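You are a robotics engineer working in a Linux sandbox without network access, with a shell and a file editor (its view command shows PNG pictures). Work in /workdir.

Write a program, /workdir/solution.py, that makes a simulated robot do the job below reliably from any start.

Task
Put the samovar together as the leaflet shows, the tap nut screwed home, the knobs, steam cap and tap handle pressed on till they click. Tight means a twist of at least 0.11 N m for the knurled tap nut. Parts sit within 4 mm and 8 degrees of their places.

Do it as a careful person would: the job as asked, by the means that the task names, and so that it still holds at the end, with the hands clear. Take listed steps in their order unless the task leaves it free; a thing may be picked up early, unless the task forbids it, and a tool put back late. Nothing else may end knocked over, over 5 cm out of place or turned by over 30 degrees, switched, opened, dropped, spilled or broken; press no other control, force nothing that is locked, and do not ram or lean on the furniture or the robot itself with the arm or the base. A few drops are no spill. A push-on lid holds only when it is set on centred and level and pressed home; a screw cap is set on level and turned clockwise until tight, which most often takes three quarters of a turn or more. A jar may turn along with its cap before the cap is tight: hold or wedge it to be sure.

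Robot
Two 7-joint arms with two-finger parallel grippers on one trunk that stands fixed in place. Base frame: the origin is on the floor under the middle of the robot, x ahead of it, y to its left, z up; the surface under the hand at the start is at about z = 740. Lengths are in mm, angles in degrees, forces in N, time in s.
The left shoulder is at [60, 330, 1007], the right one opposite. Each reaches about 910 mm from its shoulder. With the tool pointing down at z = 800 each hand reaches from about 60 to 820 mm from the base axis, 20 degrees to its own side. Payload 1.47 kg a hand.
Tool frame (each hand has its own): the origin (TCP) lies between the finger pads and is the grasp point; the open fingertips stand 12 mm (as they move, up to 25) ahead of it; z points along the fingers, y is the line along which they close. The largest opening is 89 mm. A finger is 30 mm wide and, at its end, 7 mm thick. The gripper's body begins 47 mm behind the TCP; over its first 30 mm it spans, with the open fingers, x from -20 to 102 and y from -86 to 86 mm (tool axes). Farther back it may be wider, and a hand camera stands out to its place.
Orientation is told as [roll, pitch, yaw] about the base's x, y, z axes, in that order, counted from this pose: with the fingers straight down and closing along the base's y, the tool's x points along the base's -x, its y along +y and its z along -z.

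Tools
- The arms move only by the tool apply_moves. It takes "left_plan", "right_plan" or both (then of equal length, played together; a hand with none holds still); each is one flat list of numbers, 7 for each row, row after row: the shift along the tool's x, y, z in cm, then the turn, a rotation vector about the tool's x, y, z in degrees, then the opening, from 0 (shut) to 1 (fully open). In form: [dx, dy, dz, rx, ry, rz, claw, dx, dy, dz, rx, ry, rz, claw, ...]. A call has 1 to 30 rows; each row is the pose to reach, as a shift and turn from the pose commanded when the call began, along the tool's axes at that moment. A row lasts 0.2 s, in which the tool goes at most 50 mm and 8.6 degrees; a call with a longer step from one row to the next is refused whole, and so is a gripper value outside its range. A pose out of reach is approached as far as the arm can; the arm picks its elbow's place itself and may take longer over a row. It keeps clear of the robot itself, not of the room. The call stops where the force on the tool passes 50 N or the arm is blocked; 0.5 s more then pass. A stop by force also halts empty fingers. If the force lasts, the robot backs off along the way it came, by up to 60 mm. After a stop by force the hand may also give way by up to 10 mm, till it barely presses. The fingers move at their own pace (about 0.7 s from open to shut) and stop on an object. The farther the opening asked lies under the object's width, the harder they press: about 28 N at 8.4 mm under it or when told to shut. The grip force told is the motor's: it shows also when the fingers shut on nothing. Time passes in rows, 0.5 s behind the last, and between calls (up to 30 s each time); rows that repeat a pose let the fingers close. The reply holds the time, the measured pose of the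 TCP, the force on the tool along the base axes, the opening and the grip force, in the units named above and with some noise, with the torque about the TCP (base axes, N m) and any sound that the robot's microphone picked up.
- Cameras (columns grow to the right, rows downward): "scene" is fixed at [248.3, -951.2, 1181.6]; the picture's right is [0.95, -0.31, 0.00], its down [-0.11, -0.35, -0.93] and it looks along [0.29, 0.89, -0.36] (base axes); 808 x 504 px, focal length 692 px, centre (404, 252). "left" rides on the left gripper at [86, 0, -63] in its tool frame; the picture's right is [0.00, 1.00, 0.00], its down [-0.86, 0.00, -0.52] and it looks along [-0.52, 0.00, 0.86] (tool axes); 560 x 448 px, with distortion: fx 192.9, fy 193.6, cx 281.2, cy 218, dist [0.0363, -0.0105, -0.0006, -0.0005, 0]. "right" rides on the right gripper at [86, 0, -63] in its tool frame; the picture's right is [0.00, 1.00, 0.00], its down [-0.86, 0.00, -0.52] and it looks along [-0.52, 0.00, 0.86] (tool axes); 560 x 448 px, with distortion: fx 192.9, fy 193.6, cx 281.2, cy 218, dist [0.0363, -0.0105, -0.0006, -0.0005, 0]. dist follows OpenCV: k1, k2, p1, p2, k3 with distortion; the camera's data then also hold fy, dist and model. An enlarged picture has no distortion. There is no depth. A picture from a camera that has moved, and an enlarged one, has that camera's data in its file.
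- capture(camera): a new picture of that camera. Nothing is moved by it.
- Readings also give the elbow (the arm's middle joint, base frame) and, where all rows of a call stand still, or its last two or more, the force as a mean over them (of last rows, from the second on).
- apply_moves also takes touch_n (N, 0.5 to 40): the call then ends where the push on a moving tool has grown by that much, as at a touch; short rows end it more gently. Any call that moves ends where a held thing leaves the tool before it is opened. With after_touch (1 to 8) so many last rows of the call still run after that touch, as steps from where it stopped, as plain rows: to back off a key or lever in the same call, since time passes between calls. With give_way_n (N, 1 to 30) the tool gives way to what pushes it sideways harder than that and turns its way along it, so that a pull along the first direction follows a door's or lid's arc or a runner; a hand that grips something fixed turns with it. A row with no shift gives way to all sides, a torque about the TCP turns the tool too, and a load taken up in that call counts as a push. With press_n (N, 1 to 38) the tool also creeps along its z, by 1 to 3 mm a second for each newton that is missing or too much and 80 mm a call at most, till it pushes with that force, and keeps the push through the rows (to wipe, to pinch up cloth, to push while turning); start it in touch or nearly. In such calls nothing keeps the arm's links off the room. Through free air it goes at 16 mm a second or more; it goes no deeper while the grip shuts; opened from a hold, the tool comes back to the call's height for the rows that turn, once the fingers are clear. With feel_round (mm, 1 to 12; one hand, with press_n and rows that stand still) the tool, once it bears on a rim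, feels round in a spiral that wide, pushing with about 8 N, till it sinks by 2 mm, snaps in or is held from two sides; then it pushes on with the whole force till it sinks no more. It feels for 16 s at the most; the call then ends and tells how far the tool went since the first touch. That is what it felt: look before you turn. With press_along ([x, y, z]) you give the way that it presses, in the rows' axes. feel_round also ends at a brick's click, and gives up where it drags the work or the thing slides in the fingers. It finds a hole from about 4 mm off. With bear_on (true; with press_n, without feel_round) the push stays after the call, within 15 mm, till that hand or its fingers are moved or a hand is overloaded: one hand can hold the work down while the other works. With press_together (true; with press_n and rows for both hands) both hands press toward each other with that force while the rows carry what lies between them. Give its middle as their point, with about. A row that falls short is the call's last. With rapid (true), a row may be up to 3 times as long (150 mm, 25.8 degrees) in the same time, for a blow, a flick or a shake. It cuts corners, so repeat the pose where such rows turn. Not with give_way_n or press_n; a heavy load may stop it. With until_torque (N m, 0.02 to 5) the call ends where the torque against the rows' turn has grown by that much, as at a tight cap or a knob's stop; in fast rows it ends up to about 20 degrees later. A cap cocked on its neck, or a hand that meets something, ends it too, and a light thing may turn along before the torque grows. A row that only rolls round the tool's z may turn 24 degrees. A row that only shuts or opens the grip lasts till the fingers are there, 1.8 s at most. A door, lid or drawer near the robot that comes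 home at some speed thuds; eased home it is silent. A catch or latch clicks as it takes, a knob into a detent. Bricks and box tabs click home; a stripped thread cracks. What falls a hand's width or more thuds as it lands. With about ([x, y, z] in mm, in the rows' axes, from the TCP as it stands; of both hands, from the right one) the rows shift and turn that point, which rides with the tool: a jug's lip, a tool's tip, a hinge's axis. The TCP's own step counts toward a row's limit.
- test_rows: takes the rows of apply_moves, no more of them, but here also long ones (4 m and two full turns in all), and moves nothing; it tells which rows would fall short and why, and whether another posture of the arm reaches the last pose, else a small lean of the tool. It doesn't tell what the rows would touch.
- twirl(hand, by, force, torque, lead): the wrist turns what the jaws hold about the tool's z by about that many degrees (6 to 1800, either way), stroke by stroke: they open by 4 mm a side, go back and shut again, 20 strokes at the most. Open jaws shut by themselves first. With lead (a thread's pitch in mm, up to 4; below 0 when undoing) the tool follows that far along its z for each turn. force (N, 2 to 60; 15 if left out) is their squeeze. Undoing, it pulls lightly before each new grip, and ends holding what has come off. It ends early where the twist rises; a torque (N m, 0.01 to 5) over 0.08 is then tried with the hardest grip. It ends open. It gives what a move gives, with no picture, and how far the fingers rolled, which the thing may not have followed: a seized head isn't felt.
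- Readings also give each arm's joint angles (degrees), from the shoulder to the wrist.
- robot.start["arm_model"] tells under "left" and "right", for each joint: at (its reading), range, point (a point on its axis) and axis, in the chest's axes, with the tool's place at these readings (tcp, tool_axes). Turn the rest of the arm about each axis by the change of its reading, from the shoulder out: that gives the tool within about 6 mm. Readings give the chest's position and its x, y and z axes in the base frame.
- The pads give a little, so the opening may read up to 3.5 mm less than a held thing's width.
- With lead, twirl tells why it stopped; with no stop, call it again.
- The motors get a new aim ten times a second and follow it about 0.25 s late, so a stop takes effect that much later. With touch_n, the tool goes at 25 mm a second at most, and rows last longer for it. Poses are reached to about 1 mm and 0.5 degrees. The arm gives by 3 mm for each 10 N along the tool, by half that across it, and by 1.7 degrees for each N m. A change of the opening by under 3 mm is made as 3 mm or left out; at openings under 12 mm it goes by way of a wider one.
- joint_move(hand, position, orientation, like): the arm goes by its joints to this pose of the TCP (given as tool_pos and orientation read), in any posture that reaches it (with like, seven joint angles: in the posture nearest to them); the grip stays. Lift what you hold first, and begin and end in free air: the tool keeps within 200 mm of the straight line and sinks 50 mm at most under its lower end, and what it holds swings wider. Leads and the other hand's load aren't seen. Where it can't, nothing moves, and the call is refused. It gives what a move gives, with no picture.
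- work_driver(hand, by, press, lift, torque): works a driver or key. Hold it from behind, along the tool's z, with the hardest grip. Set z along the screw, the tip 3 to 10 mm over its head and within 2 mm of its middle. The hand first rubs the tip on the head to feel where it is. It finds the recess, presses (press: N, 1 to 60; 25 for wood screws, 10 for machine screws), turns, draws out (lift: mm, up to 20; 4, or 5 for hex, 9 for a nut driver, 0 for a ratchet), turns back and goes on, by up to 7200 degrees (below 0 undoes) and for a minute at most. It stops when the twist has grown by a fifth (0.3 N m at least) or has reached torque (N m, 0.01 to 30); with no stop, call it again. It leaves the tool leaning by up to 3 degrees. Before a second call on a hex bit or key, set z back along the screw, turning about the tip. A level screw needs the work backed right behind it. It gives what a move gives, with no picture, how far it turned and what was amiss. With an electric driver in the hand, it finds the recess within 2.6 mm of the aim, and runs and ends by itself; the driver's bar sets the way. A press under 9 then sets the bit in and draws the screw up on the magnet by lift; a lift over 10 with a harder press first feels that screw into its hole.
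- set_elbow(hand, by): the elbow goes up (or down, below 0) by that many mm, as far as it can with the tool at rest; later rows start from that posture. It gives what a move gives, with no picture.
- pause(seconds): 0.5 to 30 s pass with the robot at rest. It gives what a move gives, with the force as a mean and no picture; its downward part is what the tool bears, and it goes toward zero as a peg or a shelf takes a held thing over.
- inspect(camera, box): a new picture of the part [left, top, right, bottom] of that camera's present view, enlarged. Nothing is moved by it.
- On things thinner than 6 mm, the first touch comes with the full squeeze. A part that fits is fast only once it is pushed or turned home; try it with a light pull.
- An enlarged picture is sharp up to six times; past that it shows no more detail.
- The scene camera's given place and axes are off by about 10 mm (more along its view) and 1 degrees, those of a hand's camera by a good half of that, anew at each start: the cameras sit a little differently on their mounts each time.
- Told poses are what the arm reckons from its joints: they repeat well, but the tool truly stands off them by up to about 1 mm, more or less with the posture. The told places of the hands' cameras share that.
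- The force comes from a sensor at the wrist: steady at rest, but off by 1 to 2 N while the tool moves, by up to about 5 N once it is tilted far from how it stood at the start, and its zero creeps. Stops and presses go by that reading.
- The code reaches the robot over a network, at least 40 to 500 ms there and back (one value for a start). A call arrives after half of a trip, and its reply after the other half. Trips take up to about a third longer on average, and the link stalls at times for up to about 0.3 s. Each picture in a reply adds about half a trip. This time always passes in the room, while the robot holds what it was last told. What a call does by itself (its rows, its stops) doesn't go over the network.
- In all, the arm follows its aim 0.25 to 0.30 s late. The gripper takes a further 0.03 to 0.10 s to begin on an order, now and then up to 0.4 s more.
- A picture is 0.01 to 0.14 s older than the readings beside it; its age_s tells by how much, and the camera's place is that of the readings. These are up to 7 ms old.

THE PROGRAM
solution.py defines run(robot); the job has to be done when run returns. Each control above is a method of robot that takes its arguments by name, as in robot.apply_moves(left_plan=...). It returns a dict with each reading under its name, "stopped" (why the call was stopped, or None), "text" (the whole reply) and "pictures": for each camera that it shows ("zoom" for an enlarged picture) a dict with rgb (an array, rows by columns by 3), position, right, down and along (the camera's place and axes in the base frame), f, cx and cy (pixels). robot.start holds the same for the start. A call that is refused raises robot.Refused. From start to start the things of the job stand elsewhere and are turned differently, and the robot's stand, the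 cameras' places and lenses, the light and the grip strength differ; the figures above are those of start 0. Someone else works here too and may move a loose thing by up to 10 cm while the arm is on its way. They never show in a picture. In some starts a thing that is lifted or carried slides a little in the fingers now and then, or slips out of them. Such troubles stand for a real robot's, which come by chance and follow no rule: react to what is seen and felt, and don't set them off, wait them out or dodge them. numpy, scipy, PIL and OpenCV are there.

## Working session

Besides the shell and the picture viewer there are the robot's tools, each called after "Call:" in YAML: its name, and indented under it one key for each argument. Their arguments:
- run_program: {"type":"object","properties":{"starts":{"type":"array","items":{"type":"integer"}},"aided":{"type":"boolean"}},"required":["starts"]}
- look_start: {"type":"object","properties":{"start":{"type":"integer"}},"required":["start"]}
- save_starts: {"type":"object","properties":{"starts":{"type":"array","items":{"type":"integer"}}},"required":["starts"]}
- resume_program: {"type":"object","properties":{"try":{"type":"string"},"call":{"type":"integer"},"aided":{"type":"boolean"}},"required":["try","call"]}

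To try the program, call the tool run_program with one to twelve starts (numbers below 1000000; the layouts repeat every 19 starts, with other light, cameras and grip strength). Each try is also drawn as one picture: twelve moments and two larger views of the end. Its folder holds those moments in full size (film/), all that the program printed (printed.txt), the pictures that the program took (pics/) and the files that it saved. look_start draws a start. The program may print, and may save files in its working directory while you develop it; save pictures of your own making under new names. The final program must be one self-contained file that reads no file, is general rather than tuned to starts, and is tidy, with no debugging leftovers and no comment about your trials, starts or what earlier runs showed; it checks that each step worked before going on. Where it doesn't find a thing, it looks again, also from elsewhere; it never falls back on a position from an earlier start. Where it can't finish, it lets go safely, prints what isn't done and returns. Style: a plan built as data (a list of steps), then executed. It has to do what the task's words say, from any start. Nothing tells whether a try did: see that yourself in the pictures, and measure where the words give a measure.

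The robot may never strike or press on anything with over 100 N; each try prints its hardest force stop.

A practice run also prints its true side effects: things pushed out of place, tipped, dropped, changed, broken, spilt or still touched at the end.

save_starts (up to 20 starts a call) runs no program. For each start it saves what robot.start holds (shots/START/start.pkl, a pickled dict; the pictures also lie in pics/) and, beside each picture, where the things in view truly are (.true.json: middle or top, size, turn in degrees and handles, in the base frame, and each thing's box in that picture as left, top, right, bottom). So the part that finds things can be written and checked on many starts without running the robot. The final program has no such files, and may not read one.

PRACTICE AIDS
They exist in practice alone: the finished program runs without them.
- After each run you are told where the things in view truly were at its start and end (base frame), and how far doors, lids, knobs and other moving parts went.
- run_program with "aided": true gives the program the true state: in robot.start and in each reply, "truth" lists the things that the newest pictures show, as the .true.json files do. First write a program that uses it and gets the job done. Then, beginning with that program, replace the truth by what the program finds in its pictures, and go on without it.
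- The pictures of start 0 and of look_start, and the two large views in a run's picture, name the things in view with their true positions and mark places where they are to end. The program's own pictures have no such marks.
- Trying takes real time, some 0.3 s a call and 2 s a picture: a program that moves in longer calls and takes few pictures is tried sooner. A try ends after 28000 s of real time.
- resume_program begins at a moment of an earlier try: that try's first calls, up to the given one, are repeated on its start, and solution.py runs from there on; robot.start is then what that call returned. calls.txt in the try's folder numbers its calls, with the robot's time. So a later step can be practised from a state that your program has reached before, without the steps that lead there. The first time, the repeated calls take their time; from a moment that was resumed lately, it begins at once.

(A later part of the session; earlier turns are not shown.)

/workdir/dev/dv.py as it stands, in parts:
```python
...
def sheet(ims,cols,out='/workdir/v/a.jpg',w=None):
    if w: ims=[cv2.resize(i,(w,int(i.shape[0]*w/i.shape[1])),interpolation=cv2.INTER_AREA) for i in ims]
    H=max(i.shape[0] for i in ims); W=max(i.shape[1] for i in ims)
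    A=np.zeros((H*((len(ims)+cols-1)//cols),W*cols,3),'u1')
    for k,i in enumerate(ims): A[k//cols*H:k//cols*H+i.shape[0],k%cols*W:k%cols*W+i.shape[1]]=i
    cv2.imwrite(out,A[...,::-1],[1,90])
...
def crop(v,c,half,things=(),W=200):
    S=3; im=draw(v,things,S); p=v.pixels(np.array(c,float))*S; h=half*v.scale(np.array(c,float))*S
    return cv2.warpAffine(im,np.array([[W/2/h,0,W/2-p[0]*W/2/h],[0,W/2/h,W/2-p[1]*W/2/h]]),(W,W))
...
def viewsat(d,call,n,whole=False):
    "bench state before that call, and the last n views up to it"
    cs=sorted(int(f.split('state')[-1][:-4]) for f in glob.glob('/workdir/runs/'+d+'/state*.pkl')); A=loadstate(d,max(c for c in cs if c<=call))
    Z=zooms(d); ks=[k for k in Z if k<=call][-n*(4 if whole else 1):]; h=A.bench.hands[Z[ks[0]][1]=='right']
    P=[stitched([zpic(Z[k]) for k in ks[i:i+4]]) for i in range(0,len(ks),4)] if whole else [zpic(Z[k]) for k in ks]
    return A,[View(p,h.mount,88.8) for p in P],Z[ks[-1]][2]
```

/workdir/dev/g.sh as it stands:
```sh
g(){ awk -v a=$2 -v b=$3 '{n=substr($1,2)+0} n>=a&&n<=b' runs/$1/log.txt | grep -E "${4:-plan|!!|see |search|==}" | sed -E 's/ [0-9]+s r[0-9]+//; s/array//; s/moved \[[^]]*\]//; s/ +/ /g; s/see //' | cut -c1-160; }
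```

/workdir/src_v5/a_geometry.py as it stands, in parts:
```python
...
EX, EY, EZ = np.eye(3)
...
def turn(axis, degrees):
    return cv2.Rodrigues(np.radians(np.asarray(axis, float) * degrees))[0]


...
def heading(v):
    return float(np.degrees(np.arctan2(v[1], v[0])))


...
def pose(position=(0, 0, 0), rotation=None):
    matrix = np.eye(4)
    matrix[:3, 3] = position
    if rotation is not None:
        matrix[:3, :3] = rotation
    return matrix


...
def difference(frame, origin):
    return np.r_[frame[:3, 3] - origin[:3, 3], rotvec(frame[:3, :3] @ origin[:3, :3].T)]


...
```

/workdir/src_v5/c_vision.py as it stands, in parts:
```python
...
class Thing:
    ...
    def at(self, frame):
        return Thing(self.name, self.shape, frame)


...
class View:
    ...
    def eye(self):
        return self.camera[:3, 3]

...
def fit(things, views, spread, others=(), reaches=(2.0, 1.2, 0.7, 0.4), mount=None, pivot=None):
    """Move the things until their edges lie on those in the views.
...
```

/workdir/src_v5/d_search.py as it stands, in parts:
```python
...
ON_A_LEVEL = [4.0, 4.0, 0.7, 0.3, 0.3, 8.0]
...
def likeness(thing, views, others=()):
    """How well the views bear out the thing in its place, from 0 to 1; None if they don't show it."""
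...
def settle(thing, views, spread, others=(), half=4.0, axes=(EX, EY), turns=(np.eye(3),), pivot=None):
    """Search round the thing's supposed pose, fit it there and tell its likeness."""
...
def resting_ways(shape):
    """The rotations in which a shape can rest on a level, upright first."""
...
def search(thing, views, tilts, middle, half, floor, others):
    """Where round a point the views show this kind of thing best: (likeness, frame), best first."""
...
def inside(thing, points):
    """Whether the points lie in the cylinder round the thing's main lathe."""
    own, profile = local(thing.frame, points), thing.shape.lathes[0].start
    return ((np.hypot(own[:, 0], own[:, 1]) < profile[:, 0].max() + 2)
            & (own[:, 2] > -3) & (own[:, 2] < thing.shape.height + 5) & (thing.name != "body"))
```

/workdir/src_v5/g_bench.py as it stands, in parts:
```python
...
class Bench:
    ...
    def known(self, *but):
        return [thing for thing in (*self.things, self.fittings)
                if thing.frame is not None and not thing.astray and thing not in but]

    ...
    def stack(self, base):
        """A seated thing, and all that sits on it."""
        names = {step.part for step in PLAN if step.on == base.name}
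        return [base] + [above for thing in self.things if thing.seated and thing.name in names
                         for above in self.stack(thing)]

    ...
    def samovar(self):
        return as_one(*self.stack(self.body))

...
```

```bash
cd /workdir && export OMP_NUM_THREADS=1 && cat > t.py <<'E'
exec(open('dev/dv.py').read())
A,V,T=viewsat('023_start123',504,3,True); b=A.bench; lid=next(t for t in b.things if t.name=='lid')
print([q for q in T if q['name']=='samovar lid'], [np.degrees(np.arccos(r[2,2])).round() for r in resting_ways(lid.shape)])
F=search(lid,V,[np.eye(3)],b.trays[0][:3,3],240,b.floor,b.known(lid))
for s,f in F: print(round(s,2),f[:3,3])
t=lid.at(pose((381,347,744),turn(EZ,-116))); print(likeness(t,V,b.known(lid))); print(settle(t,V,ON_A_LEVEL,b.known(lid)),t.frame[:3,3])
sheet([crop(v,t.centre,100,[x],420) for x in (lid.at(F[0][1]),t) for v in V],3)
E
python3 t.py; cat src/c_vision.py | sed -n 1,267p
```

```text
[{'name': 'samovar lid', 'centre': [393.0, 344.0, 780.0], 'size': [136.0, 136.0, 30.0], 'yaw': -108.0, 'tilt': 22, 'foot_top_z': [735.0, 826.0]}] [np.float64(0.0), np.float64(180.0)]
0.33 [386.22 342.61 744.57]
0.3 [396.13 339.66 743.83]
0.22 [420.19 137.52 740.35]
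0.16 [432.8  111.88 739.97]
0.15 [645.94 625.7  740.01]
0.13 [429.17 325.03 744.06]
0.23303277097019257
0.27834084813469584 [383.04 344.56 743.97]
# ---------------------------------------------------------------- seeing

BINS = 8


@dataclass(eq=False)
class Thing:
    name: str
    shape: Shape
    frame: np.ndarray = None
    seated: bool = False
    astray: bool = False
    sunk: float = 0.0

    @property
    def centre(self):
        return carry(self.frame, self.shape.centre)

    @property
    def lean(self):
        return angle_between(self.frame[:3, 2], EZ)

    @property
    def cloud(self):
        return carry(self.frame, self.shape.cloud)

    def at(self, frame):
        return Thing(self.name, self.shape, frame)


def as_one(first, *more):
    """Several things as a single one, in the frame of the first."""
    lathes = [lathe.moved(inverse(first.frame) @ thing.frame) for thing in more for lathe in thing.shape.lathes]
    return Thing(first.name, Shape(*first.shape.lathes, *lathes) if more else first.shape, first.frame, first.seated)


def told_camera(picture):
    u, _, v = np.linalg.svd(np.transpose([picture["right"], picture["down"], picture["along"]]))
    return pose(picture["position"], u @ v)


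@dataclass(eq=False)
class Mount:
    """A hand camera's told place on the tool, its colour balance, and its true place relative to the told one."""
    told: np.ndarray
    balance: np.ndarray
    error: np.ndarray = field(default_factory=pose)


def stitched(pictures):
    """One picture out of several enlarged ones that were taken from the same place."""
    f = float(np.mean([picture["f"] for picture in pictures]))
    spans = np.array([(np.array([(0, 0), p["rgb"].shape[1::-1]]) - [p["cx"], p["cy"]]) * f / p["f"]
                      for p in pictures])
    low = spans[:, 0].min(0) + 8
    size = tuple((spans[:, 1].max(0) - 8 - low).astype(int))
    total = weight = 1e-9
    for picture, span in zip(pictures, spans):
        scale = f / picture["f"]
        warp = np.c_[np.eye(2) * scale, span[0] - low + (scale - 1) / 2]
        share = np.outer(*[np.bartlett(n) + 1e-3 for n in picture["rgb"].shape[:2]]).astype(np.float32)
        rgb, share = (cv2.warpAffine(image, warp, size, flags=cv2.INTER_CUBIC, borderMode=cv2.BORDER_REPLICATE)
                      for image in (np.ascontiguousarray(picture["rgb"]), share))
        total, weight = total + rgb * share[..., None] ** 2, weight + share[..., None] ** 2
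    return {**pictures[-1], "rgb": np.rint(total / weight), "f": f, "cx": -low[0], "cy": -low[1]}


class View:
    """An enlarged picture of a hand camera."""

    def __init__(self, picture, mount, opening):
        self.rgb = np.ascontiguousarray(picture["rgb"], np.uint8)
        self.size = np.array(self.rgb.shape[1::-1])
        self.f = float(picture["f"])
        self.middle = np.array([picture["cx"], picture["cy"]]) - 0.5
        self.told, self.mount, self.opening = told_camera(picture), mount, opening
        self.wobble = np.zeros(6)
        self.tones = cv2.GaussianBlur(5 * (self.rgb + np.float32(10)) ** 0.7, (0, 0), 0.9)
        self._edge_distances = self._colours = None

    @property
    def tool(self):
        return self.told @ inverse(self.mount.told)

    @property
    def camera(self):
        return nudged(self.told @ self.mount.error, self.wobble)

    @property
    def eye(self):
        return self.camera[:3, 3]

    def pixels(self, points):
        seen = local(self.camera, points)
        return self.middle + self.f * seen[..., :2] / np.maximum(seen[..., 2:], 1e-3)

    def rays(self, pixels):
        flat = (np.asarray(pixels, float) - self.middle) / self.f
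        return np.concatenate([flat, np.ones_like(flat[..., :1])], -1) @ self.camera[:3, :3].T

    def on_level(self, pixels, height):
        rays, eye = self.rays(pixels), self.eye
        return eye + rays * (height - eye[2]) / np.minimum(rays[..., 2:], -1e-3)

    def holds(self, pixels, border=3):
        return ((pixels >= border) & (pixels < self.size - 1 - border)).all(-1)

    def scale(self, point):
        """Pixels to the mm at that point."""
        return self.f / max(local(self.camera, point)[2], 20.0)

    def behind_hand(self, points):
        eye = local(self.tool, self.eye)
        rays = (local(self.tool, points) - eye)[:, None, None] + 1e-9
        crossings = (hand_boxes(self.opening)[:12] + [[-1.5], [1.5]] - eye) / rays
        enter, leave = crossings.min(2).max(2), crossings.max(2).min(2)
        return ((enter < leave) & (enter < 1) & (leave > 0)).any(1)

    def sees(self, points, things):
        """Whether each point is in the picture, hidden neither by the hand nor by the things."""
        clear, eye = self.holds(self.pixels(points)), self.eye
        clear[clear] = ~self.behind_hand(points[clear])
        rays = unit(points - eye)
        for thing in things:
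            near = clear & (np.linalg.norm(np.cross(thing.centre - eye, rays), axis=1) < thing.shape.radius)
            if near.any():
                clear[near] = ~thing.shape.hides(local(thing.frame, eye), local(thing.frame, points[near]))
        return clear

    def edges_of(self, thing, others=(), spacing=6.0):
        """The thing's visible edge points, and the edges' normals in the picture."""
        spacing = np.clip(spacing / self.scale(thing.centre), thing.shape.radius / 60, thing.shape.radius / 6)
        points, tangents, outline = thing.shape.edges(local(thing.frame, self.eye), spacing)
        points, tangents = carry(thing.frame, points), tangents @ thing.frame[:3, :3].T
        clear = self.sees(points, [thing] + [other for other in others if other is not thing])
        along = unit(self.pixels(points[clear] + 0.1 * tangents[clear]) - self.pixels(points[clear]))
        return points[clear], along[:, ::-1] * [1, -1], outline[clear]

    def sample(self, image, pixels):
        return cv2.remap(image, pixels.astype(np.float32), None, cv2.INTER_LINEAR,
                         borderMode=cv2.BORDER_REPLICATE)

    def colours(self, points):
        """The colours of those points that are in view."""
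        return self.sample(self.rgb, self.pixels(points)[None])[0][self.sees(points, ())] + 0.5

    def steps_across(self, pixels, normals, reach):
        """The three strongest steps in tone along each normal: their offsets and their weights."""
        offsets = np.arange(-reach - 2, reach + 3)
        line = pixels[:, None] + offsets[:, None] * normals[:, None]
        aside = (normals[:, ::-1] * [1, -1])[:, None]
        tones = sum(self.sample(self.tones, line + k * aside) for k in (-1.5, 0, 1.5)) / 3
        slope = np.linalg.norm(tones[:, 2:] - tones[:, :-2], axis=2) / 2
        before, here, after = slope[:, :-2], slope[:, 1:-1], slope[:, 2:]
        peaks = np.where((here >= before) & (here > after) & (here > 1.2), here, 0)
        fine = offsets[2:-2] + 0.5 * (after - before) / np.maximum(2 * here - before - after, 1e-6)
        best = np.argsort(-peaks, axis=1)[:, :3]
        strength = np.take_along_axis(peaks, best, 1)
        return (np.where(strength > 0, np.take_along_axis(fine, best, 1), 1e4),
                strength ** 2 / (strength ** 2 + 4.0 ** 2))

    @property
    def edge_distances(self):
        """For each direction, the distance to the nearest edge that runs so, in quarter pixels."""
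        if self._edge_distances is None:
            tones = cv2.GaussianBlur(self.tones, (0, 0), 0.7)
            dx, dy = (cv2.Sobel(tones, cv2.CV_32F, k, 1 - k) for k in (1, 0))
            channel = np.argmax(dx * dx + dy * dy, axis=2)[..., None]
            dx, dy = (np.take_along_axis(d, channel, 2)[..., 0] for d in (dx, dy))
            low = max(9.0, 2.0 * np.percentile(np.hypot(dx, dy), 40))
            edges = cv2.Canny((4 * dx).astype(np.int16), (4 * dy).astype(np.int16),
                              4 * low, 8 * low, L2gradient=True) > 0
            direction = np.arctan2(dy, dx) / np.pi * BINS
            maps = []
            for k in range(BINS):
                alike = edges & (np.abs((direction - k + BINS / 2) % BINS - BINS / 2) < 1.0)
                distance = cv2.distanceTransform((~alike).astype(np.uint8), cv2.DIST_L2, 3)
                maps.append(np.minimum(distance, 63).astype(np.float32) * 4)
            self._edge_distances = np.array(maps).astype(np.uint8)
        return self._edge_distances

    def colour_distance(self, points, colour):
        """How many pixels each point lies from a patch of that colour."""
        if self._colours is None:
            smooth = cv2.GaussianBlur(self.rgb.astype(np.float32), (0, 0), 1.0) * self.mount.balance
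            hue, saturation, value = cv2.split(cv2.cvtColor(smooth.astype(np.float32), cv2.COLOR_RGB2HSV))
            hue, chroma = wrapped(hue), saturation * value
            glare = (value > 0.9 * np.percentile(value, 99.9)) & (saturation < 0.25)
            masks = {BRASS: glare | (hue < 85) & (chroma > 12) & (((hue > 36) & (saturation > 0.25))
                                                                  | ((hue > 12) & (saturation > 0.68))),
                     COPPER: (hue > -25) & (chroma > 10) & (((hue < 21) & (saturation > 0.2))
                                                            | ((hue < 30) & (saturation > 0.55))),
                     BLACK: (value < 120) & (chroma < 14 + 0.15 * value),
                     PALE: (value > 50) & (saturation < 0.25)}
            self._colours = np.array([
                np.minimum(cv2.distanceTransform(1 - cv2.medianBlur(masks[k].astype(np.uint8), 3),
                                                 cv2.DIST_L2, 3), 255) for k in sorted(masks)], np.uint8)
        pixels = np.rint(np.clip(self.pixels(points), 0, self.size - 1)).astype(int)
        return self._colours[colour, pixels[:, 1], pixels[:, 0]]

    def edge_support(self, points, normals, slack):
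        """How well each edge point lies on an edge of the picture, from 0 to 1."""
        pixels = np.rint(np.clip(self.pixels(points), 0, self.size - 1)).astype(int)
        direction = np.rint(np.arctan2(normals[:, 1], normals[:, 0]) / np.pi * BINS).astype(int) % BINS
        falloff = np.exp(-0.5 * (np.arange(256, dtype=np.float32) / 4 / slack) ** 2)
        return falloff[self.edge_distances[direction, pixels[..., 1], pixels[..., 0]]]


def edge_rows(view, points, normals, pivot):
    """How far the edge points move across their edges, in pixels, per mm and degree of the thing."""
    camera = view.camera
    seen = local(camera, points)
    pull = np.c_[normals, -(normals * seen[:, :2]).sum(1) / seen[:, 2]] * view.f / seen[:, 2:]
    pull = pull @ camera[:3, :3].T
    return np.c_[pull, np.radians(np.cross(points - pivot, pull))]


def fit(things, views, spread, others=(), reaches=(2.0, 1.2, 0.7, 0.4), mount=None, pivot=None):
    """Move the things until their edges lie on those in the views.

    spread tells how far they may be from where they are now, along and about the pivot's axes.
    With a mount, that camera's true place is fitted along with them.
    """
    pivots = [pose(thing.centre) if pivot is None else pivot for thing in things]
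    expected = [inverse(about) @ thing.frame for about, thing in zip(pivots, things)]
    moves = np.zeros((len(things), 6))
    slack = np.concatenate([*[spread] * len(things), *[[0.3] * 3 + [0.04] * 3 if mount else [1e-3] * 6] * len(views),
                            [8.0] * 3 + [0.8] * 3 if mount else [1e-3] * 6])
    for reach in reaches:
        matches = []
        for (i, thing), (j, view) in product(enumerate(things), enumerate(views)):
            points, normals, _ = view.edges_of(thing, others)
            if len(points) > 8:
                scale, pixels = view.scale(thing.centre), view.pixels(points)
                span = int(np.clip(reach * scale, 2, 40))
                offsets, weights = view.steps_across(pixels, normals, span)
                worth = min(1.0, 40 / len(points)) / (0.2 + (0.2 * scale) ** 2 + (span / 8) ** 2)
                matches.append((i, j, local(thing.frame, points), normals, span,
                                (pixels * normals).sum(1)[:, None] + offsets, worth * weights))
        for _ in range(5):
            normal = np.diag(slack ** -2.0)
            drift = np.concatenate([*moves, *[view.wobble * bool(mount) for view in views],
                                    difference(mount.error, pose()) if mount else np.zeros(6)])
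            push = -drift / slack ** 2
            for i, j, own, normals, span, found, weights in matches:
                view, points = views[j], carry(things[i].frame, own)
                misses = found - (view.pixels(points) * normals).sum(1)[:, None]
                trust = weights / (1 + (misses / (0.5 + span / 3)) ** 2) ** 2
                miss = np.take_along_axis(misses, trust.argmax(1)[:, None], 1)[:, 0]
                by_thing = edge_rows(view, points, normals, carry(pivots[i], moves[i, :3]))
                by_camera = -edge_rows(view, points, normals, view.eye)
                rows = np.c_[by_thing @ np.kron(np.eye(2), pivots[i][:3, :3]), by_camera,
                             by_camera @ np.kron(np.eye(2), view.told[:3, :3])]
                where = (6 * np.array([[i], [len(things) + j], [len(things) + len(views)]]) + range(6)).ravel()
                weighted = rows.T * trust.max(1)
                normal[np.ix_(where, where)] += weighted @ rows
                push[where] += weighted @ miss
            steps = np.linalg.solve(normal, push).reshape(-1, 6)
            moves += steps[:len(things)]
            for thing, about, move, frame in zip(things, pivots, moves, expected):
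                thing.frame = about @ nudged(pose(), move) @ frame
            if mount:
                for view, step in zip(views, steps[len(things):]):
                    view.wobble = view.wobble + step
                mount.error = nudged(mount.error, steps[-1])
```

View /workdir/v/a.jpg

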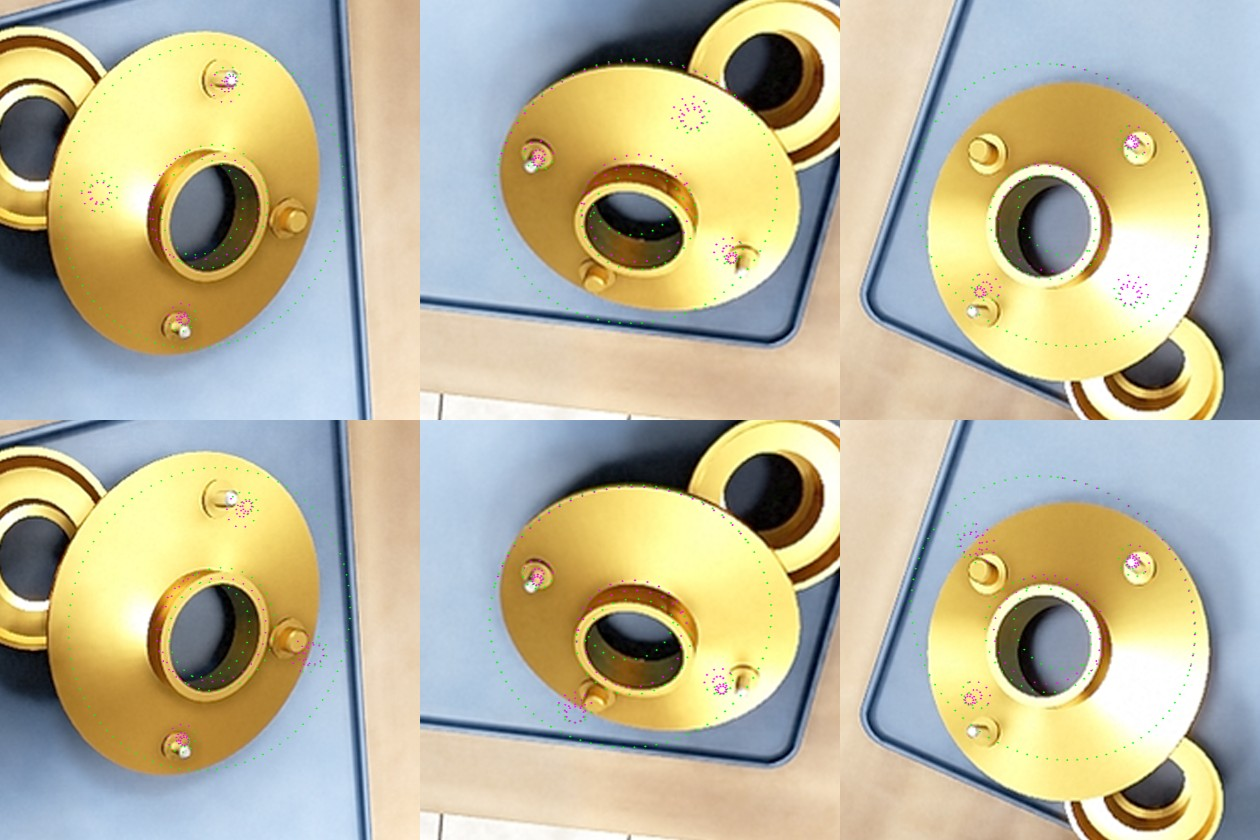

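```bash
cd /workdir; h(){ grep -E "plan|!!|see |search|==|set |slid|heard" runs/023_start$1/log.txt | sed -E 's/ [0-9]+s r[0-9]+//; s/array//; s/moved \[[^]]*\]//; s/ +/ /g; s/see //' | cut -c1-150 | grep -A$3 -m1 "$2"; }; h 131 "state teapot" 24; echo; h 124 "state teapot lid" 16; echo; h 129 "state basket" 22
```

```text
[1038] == state teapot
[1038] plan teapot left cost 0.8 tilt -0>0 open 74 to [513.39 81.26 951.34]
[1042] pick teapot 0.56 at [544.93 395.59 744.01] lean 0.0 err (([0.92, 0.58, 0.01]), 0, -85.0)
[1045] pick teapot 0.52 at [545.24 395.74 744.01] lean 0.0 err (([0.24, 0.73, 0.01]), 0, -85.0)
[1049] see_seated crown 0.39 at [517.59 82.33 919.47] lean 0.1 err (([ 2.64, 1.32, -0.62]), 0, -179.0)
[1051] follow_slide teapot 0.55 at [519.07 81.76 969.84] lean 0.3 err (([ 0.05, -0.09, -0.16]), 0, -3.0)
[1052] set teapot proud 2.13
[1055] check teapot 0.12 at [515.01 82.37 951.09] lean 0.4 err (([-1.76, 1.32, -1.32]), 0, -3.0)
[1066] see_samovar body 0.55 at [517.23 81.19 739.99] lean 0.0 err (([ 1.19, -0.6 , -0.04]), 0, -3.0)
[1072] readings teapot 0.23 at [512.68 78.84 951.57] lean 8.1 err (([ 0.56, -2.51, -1.21]), 0, -3.0)
[1072] readings teapot 0.25 at [512.59 79.34 951.73] lean 8.5 err (([ 0.7 , -2.05, -1.09]), 0, -3.0)
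[1072] readings teapot 0.28 at [517.38 82.13 955.3 ] lean 6.0 err (([-3.23, 0.67, 2.67]), 0, -3.0)
[1072] readings teapot 0.22 at [516.79 81.81 955.32] lean 6.5 err (([-4.09, 0.87, 2.67]), 0, -3.0)
[1072] readings teapot 0.26 at [517.78 79.15 958.93] lean 6.4 err (([-2.88, -0.68, 6.28]), 0, -3.0)
[1072] readings teapot 0.25 at [517.5 80.33 959.28] lean 5.6 err (([-2.86, -0.31, 6.68]), 0, -3.0)
[1072] readings teapot 0.28 at [520.33 79.22 964.19] lean 1.1 err (([ 3.96, -1.66, 11.74]), 0, -3.0)
[1072] readings teapot 0.26 at [520.44 79.42 964.18] lean 1.2 err (([ 4.11, -1.88, 11.73]), 0, -3.0)
[1072] search teapot [0.] [524.11 43.41 739.98] lean 0 (([ 7.09, -37.59, -212.02]), 0, -3.0)
[1072] search teapot [0.25 0.2 0.11 0.08] [515.13 66.44 765.55] lean 58 (([ -26.21, -31.55, -202.9 ]), 0, -3.0)
[1072] search teapot [0.34 0. 0. 0. ] [502.98 76.07 773.62] lean 73 (([ -40.34, 15.8 , -203.26]), 0, -3.0)
[1072] search teapot [0.07 0. 0. 0. ] [502.5 73.58 786.78] lean 97 (([ 4.89, -36.24, -204.48]), 0, -3.0)
[1072] search teapot [0.38 0.37 0.26 0.11] [580.19 99.6 795.23] lean 116 (([ 33.29, 8.88, -207.15]), 0, -3.0)
[1072] search teapot [0.32] [520.75 44.72 809.97] lean 180 (([ 3.72, -36.3 , -212.03]), 0, -3.0)
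[1090] search teapot [0.26 0.21 0.09 0.07] [509.97 55.44 739.94] lean 0 (([ -2.03, -3.51, -213.06]), 7, -165.0)
[1090] search teapot [0.26 0.21 0.13 0.11] [509.97 55.44 739.94] lean 0 (([ -2.03, -3.51, -213.06]), 7, -165.0)

[795] == state teapot lid
[795] plan teapot lid right cost 6.4 tilt 18>18 open 36 to [ 626.73 56.34 1023.99]
[799] pick teapot lid 0.94 at [ 555.01 -359.62 744.01] lean 0.0 err (([ 1.02, -1.62, 0.01]), 0, -90.0)
[802] pick teapot lid 0.95 at [ 554.83 -359.56 744.01] lean 0.0 err (([ 0.84, -1.56, 0.01]), 0, -90.0)
[804] !! TEST drop teapot lid
[805] !! trouble in place the teapot lid slipped out of the fingers
[816] see_samovar body 0.52 at [627.77 52.18 739.99] lean 0.0 err (([ 1.76, -1.89, -0.01]), 0, -90.0)
[816] see_seated lid 0.78 at [628. 53.38 883.99] lean 0.0 err (([ 2. , -1.62, 2.5 ]), 0, -90.0)
[822] readings teapot lid 0.45 at [ 625.7 54.8 1023.71] lean 9.6 err (([ 51.2 , 286.78, 279.5 ]), 0, -84.0)
[822] readings teapot lid 0.61 at [ 626.49 54.73 1023.9 ] lean 2.5 err (([ 50.11, 286.95, 279.89]), 0, -84.0)
[822] readings teapot lid 0.4 at [ 626.57 54.16 1028.43] lean 12.9 err (([ 49.51, 289.52, 284.05]), 0, -84.0)
[822] readings teapot lid 0.41 at [ 626.66 53.57 1028.27] lean 12.1 err (([ 49.48, 288.71, 283.94]), 0, -84.0)
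[822] readings teapot lid 0.31 at [ 620.48 51.32 1031.88] lean 13.7 err (([ 47.02, 283.3 , 287.45]), 0, -84.0)
[822] readings teapot lid 0.31 at [ 620.48 51.25 1031.8 ] lean 13.5 err (([ 46.99, 283.16, 287.38]), 0, -84.0)
[822] readings teapot lid 0.26 at [ 622.84 57.9 1037.34] lean 14.8 err (([ 45.93, 286.06, 292.84]), 0, -84.0)
[822] readings teapot lid 0.28 at [ 620.6 58.48 1037.56] lean 14.3 err (([ 44.52, 286.9 , 293.09]), 0, -84.0)
[822] search teapot lid []

[1411] == state basket
[1411] plan basket left cost 4.6 tilt 0>-0 open 27 to [462.97 1.31 870.17]
[1415] pick basket 0.68 at [528.5 144.95 740. ] lean 0.0 err (([0.49, 0.94, 0. ]), 0, -44.0)
[1418] pick basket 0.69 at [528.61 144.78 740. ] lean 0.0 err (([0.6 , 0.77, 0. ]), 0, -45.0)
[1422] follow_slide basket 0.64 at [464.74 1.66 946.54] lean 0.8 err (([0.26, 0.92, 0.54]), 1, -58.0)
[1422] see_seated fire tube 0.22 at [460.17 -1.08 792.06] lean 0.1 err (([-2.87, 0. , 0.16]), 0, 41.0)
[1422] !! trouble in place the place of the basket is not to be seen
[1426] follow_slide basket 0.64 at [529.3 146.44 754.56] lean 0.6 err (([ 0.95, 0.26, -0.45]), 0, -44.0)
[1436] readings basket 0.85 at [529.11 145.96 738.72] lean 0.1 err (([ 0.07, 0.95, -1.28]), 0, -44.0)
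[1447] see_samovar body 0.37 at [462.45 -1.95 739.98] lean 0.1 err (([-0.31, -1.47, 0.11]), 0, -89.0)
[1447] search body [0.59 0.1 0.09 0.09] [463.07 -0.63 739.46] lean 0 (([-0.77, 1.17, -0.43]), 0, -89.0)
[1447] plan basket left cost 4.7 tilt -0>-0 open 27 to [463.14 0.34 870.37]
[1450] pick basket 0.7 at [529.58 145.96 740. ] lean 0.0 err (([ 0.57, 0.96, -0. ]), 0, -44.0)
[1453] pick basket 0.67 at [529.5 145.76 740. ] lean 0.0 err (([ 0.49, 0.75, -0. ]), 0, -45.0)
[1455] !! TEST drop basket
[1456] l 9 [462.6, 2.8, 1039.2] [0.3, 0.3, -179.2] F [0.8, 0.5, -0.1] Tz 0.0 w 0.0 22.8 j7 40.5 heard: thud
[1456] !! trouble in place the basket slipped out of the fingers
[1467] see_samovar body 0.33 at [462.54 1.16 740. ] lean 0.2 err (([0.97, 2.84, 0.27]), 0, -89.0)
[1467] search body [0.59 0.14 0.1 0.09] [463.62 -0.98 738.78] lean 0 (([-0.74, 0.8 , -1.48]), 0, -89.0)
[1472] see_samovar body 0.32 at [462.2 1.8 740. ] lean 0.2 err (([0.63, 3.09, 0.27]), 0, -89.0)
[1472] search body [0.58 0.13 0.11 0.1 ] [463.72 -0.89 738.76] lean 0 (([-0.65, 0.89, -1.51]), 0, -89.0)
[1483] see_samovar body 0.29 at [458.71 5.12 740. ] lean 0.2 err (([-2.77, 4.05, 0.27]), 0, -89.0)
[1483] search body [0.57 0.12 0.11 0.11] [463.7 -0.67 739.01] lean 0 (([-0.62, 1.1 , -1.22]), 0, -89.0)
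```

```bash
cd /workdir && export OMP_NUM_THREADS=1 && cat > t.py <<'E'
exec(open('dev/dv.py').read())
A,V,T=viewsat('023_start131',1072,3); b=A.bench; t=next(t for t in b.things if t.name=='teapot').at(pose((516,81,952),turn(EZ,-3)))
print([q for q in T if 'teapot' in q['name']][:1],likeness(t,V,b.known()))
ims=[crop(v,t.centre,90,[t],400) for v in V]
A,V,T=viewsat('023_start129',1472,3,True); b=A.bench; t=b.samovar()
print([q for q in T if 'body' in q['name']][:1],t.frame[:3,3],heading(t.frame[:3,0]),likeness(t,V))
ims+=[crop(v,t.centre,150,[t],400) for v in V]
A,V,T=viewsat('023_start124',822,3); b=A.bench; t=next(t for t in b.things if t.name=='teapot lid').at(pose((626.5,54.7,1023.9)))
ims+=[crop(v,t.centre,60,[t],400) for v in V]
sheet(ims,3)
E
python3 t.py
```

```text
[{'name': 'china teapot', 'centre': [517.0, 81.0, 987.0], 'size': [145.0, 87.0, 70.0], 'yaw': -3.0, 'tilt': 0, 'foot_top_z': [952.0, 1022.0]}] 0.3897253204988953
[{'name': 'samovar body', 'centre': [410.0, -2.0, 815.0], 'size': [224.0, 257.0, 150.0], 'yaw': -89.0, 'tilt': 0, 'foot_top_z': [740.0, 890.0]}] [463.06   1.15 739.98] -88.90051850941981 0.4235086888954913
```

View /workdir/v/a.jpg

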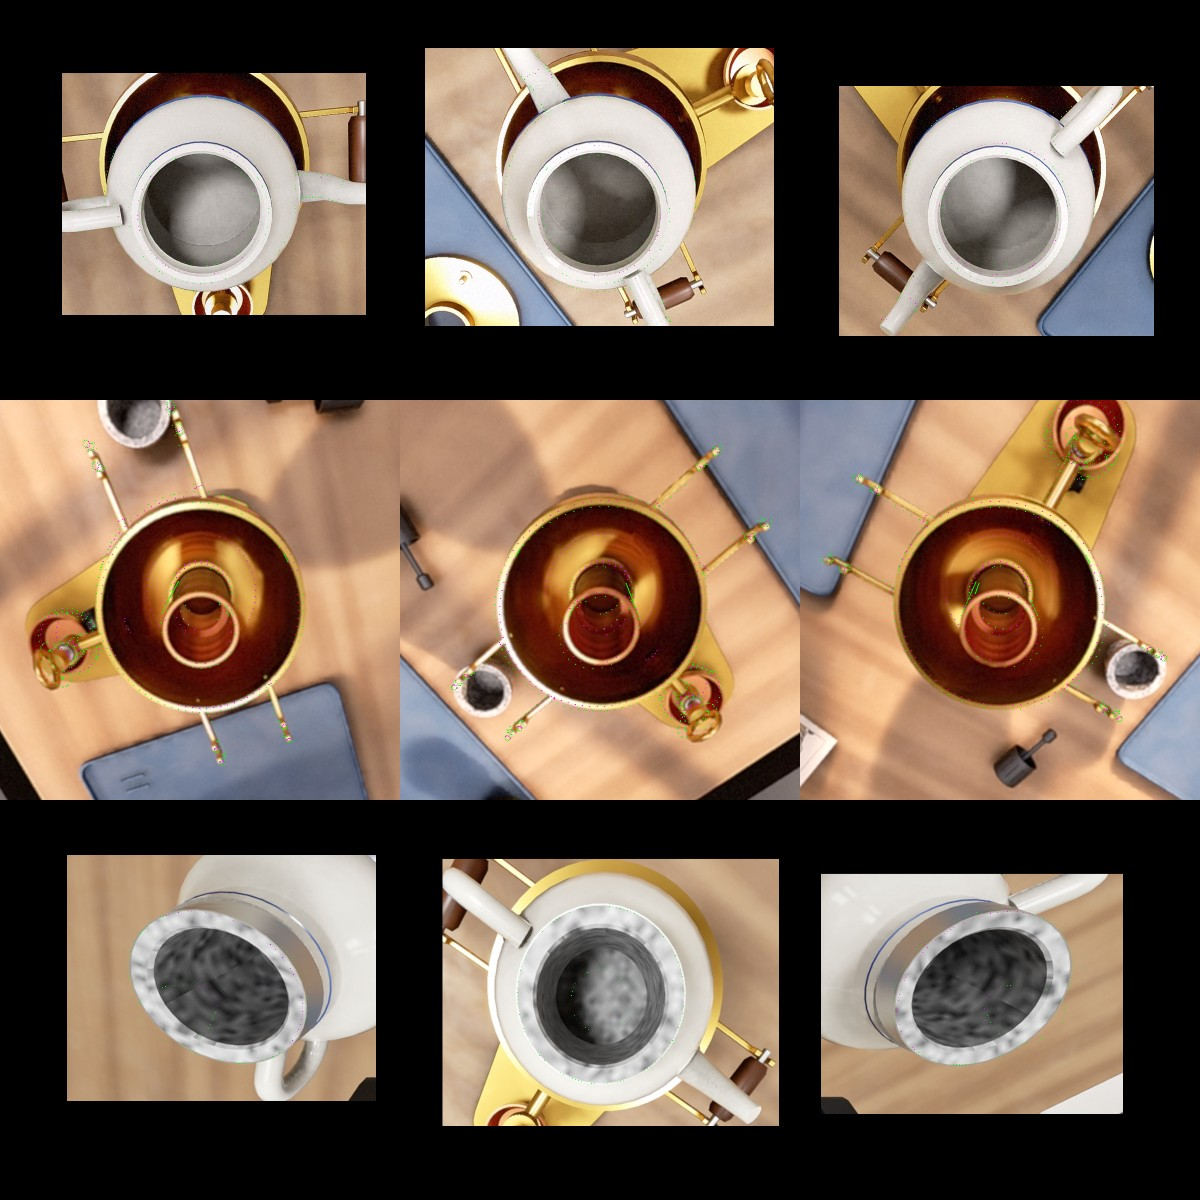

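```bash
cd /workdir && export OMP_NUM_THREADS=1
cat > t.py <<'E'
exec(open('dev/dv.py').read())
def rep(t,V,o=()):
    m=V[0].mount; print(' before',difference(m.error,pose()),round(settle(t,V,[2,2,.01,.01,.01,2],o),2))
    print('  single',[ (round(settle(x,[v],[2,2,.01,.01,.01,2],o),2),(x.frame-t.frame)[:2,3]) for v in V for x in [t.at(t.frame)]])
    fit([t],V,[3,3,.1,.1,.1,3],o,reaches=(2.5,1.5,1,1),mount=m); print(' after',difference(m.error,pose()),round(likeness(t,V,o),2),[v.wobble for v in V][:1])
A,V,T=viewsat('023_start131',1072,3); b=A.bench; t=next(t for t in b.things if t.name=='teapot').at(pose((516,81,952),turn(EZ,-3))); rep(t,V)
A,V,T=viewsat('023_start129',1472,3,True); b=A.bench; print([x.name for x in b.stack(b.body)]); rep(b.samovar(),V)
E
python3 t.py; grep -h "check teapot " runs/02[03]_*/log.txt runs/01[78]_*/log.txt | grep -v "teapot lid" | sed -E 's/.*check teapot ([0-9.]+).*/\1/' | sort | tr '\n' ' '; echo;  grep -h "see_samovar" runs/020_*/log.txt | sed -E 's/.*body ([0-9.]+).*/\1/' | sort | head -20 | tr '\n' ' '; grep -h mounts runs/023_*/log.txt | cut -c1-150
```

```text
 before [  3.58  -1.51 -14.43  -0.31   0.45   0.65] 0.66
  single [(0.72, array([-0.04, -0.13])), (0.64, array([ 0.03, -0.  ])), (0.7, array([0.38, 0.13]))]
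 after [  3.58  -3.19 -14.13  -0.7    0.52   0.23] 0.72 [array([ 0.05, -0.04, -0.04, -0.  , -0.  , -0.  ])]
['body', 'fire tube', 'drip bowl', 'tap cone', 'tap handle']
 before [ 2.29 -1.36 10.72  0.22 -0.28  0.36] 0.4
  single [(0.45, array([ 0.11, -1.49])), (0.43, array([-0.17,  2.16])), (0.4, array([-1.48,  3.3 ]))]
 after [ 1.58 -0.05 11.11  0.5  -0.1  -0.03] 0.4 [array([ 0.04, -0.01, -0.01, -0.  , -0.01,  0.  ])]
0.12 0.28 0.48 0.53 0.54 0.55 0.56 0.57 0.57 0.57 0.58 0.59 0.59 0.6 0.6 0.6 0.61 0.61 0.62 0.62 0.63 0.63 0.64 0.64 0.64 0.64 0.64 0.64 0.65 0.66 0.66 0.67 0.67 0.69 0.7 
0.09 0.45 0.5 0.5 0.51 0.57 0.57 0.58 0.58 0.58 0.58 0.58 0.59 0.59 0.59 0.59 0.59 0.59 0.59 0.59 [62 115s r543] mounts [ 2.24 -2.14  1.93 -0.05 -0.22  0.22] [-7.09 -1.63  1.31  0.21 -0.33 -0.38]
[57 112s r424] mounts [  4.62   1.71 -12.74   0.64  -0.22   0.31] [-5.92 -1.93 -4.27  0.11  0.06 -0.33]
[62 121s r516] mounts [-1.27 -2.97 -6.69 -1.08 -0.17 -0.13] [-3.8   1.47  2.09  0.7   0.16  0.86]
[57 111s r428] mounts [-1.02  7.52  5.7   0.66  0.29 -0.57] [-1.11 -0.82 -7.94 -0.03 -0.32  0.32]
[57 114s r545] mounts [-0.59  0.51  4.22 -0.64 -0.12 -0.55] [ 1.75  0.69  7.91 -0.01  0.21  0.06]
[57 110s r517] mounts [ 2.96  3.62 -3.49  0.57  0.15  0.08] [ 3.4  -1.07  2.44  0.68 -0.35 -0.55]
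[57 107s r525] mounts [ 4.   -2.24  6.6  -0.29  0.14  0.03] [-4.91  0.75 -6.25 -0.43  0.08 -0.59]
[58 141s r561] mounts [-2.73 -5.12  4.29  0.02 -0.13  0.5 ] [-2.05  1.81 11.51  0.48 -0.27 -0.11]
[56 124s r521] mounts [-1.33  0.42 11.36 -0.21 -0.32  0.29] [  2.08   3.22 -12.15   0.5   -0.38   0.27]
[62 116s r485] mounts [ 1.96 -4.72  2.42 -0.68 -0.17  0.67] [ 1.77  2.58 20.64 -0.1  -0.44  0.32]
[56 96s r413] mounts [ 2.29 -1.36 10.72  0.22 -0.28  0.36] [ 6.16 -2.04  8.15  0.02  0.13 -0.55]
[56 102s r520] mounts [  3.58  -1.51 -14.43  -0.31   0.45   0.65] [-1.29 -2.01 -2.73  0.19  0.4   0.39]
```

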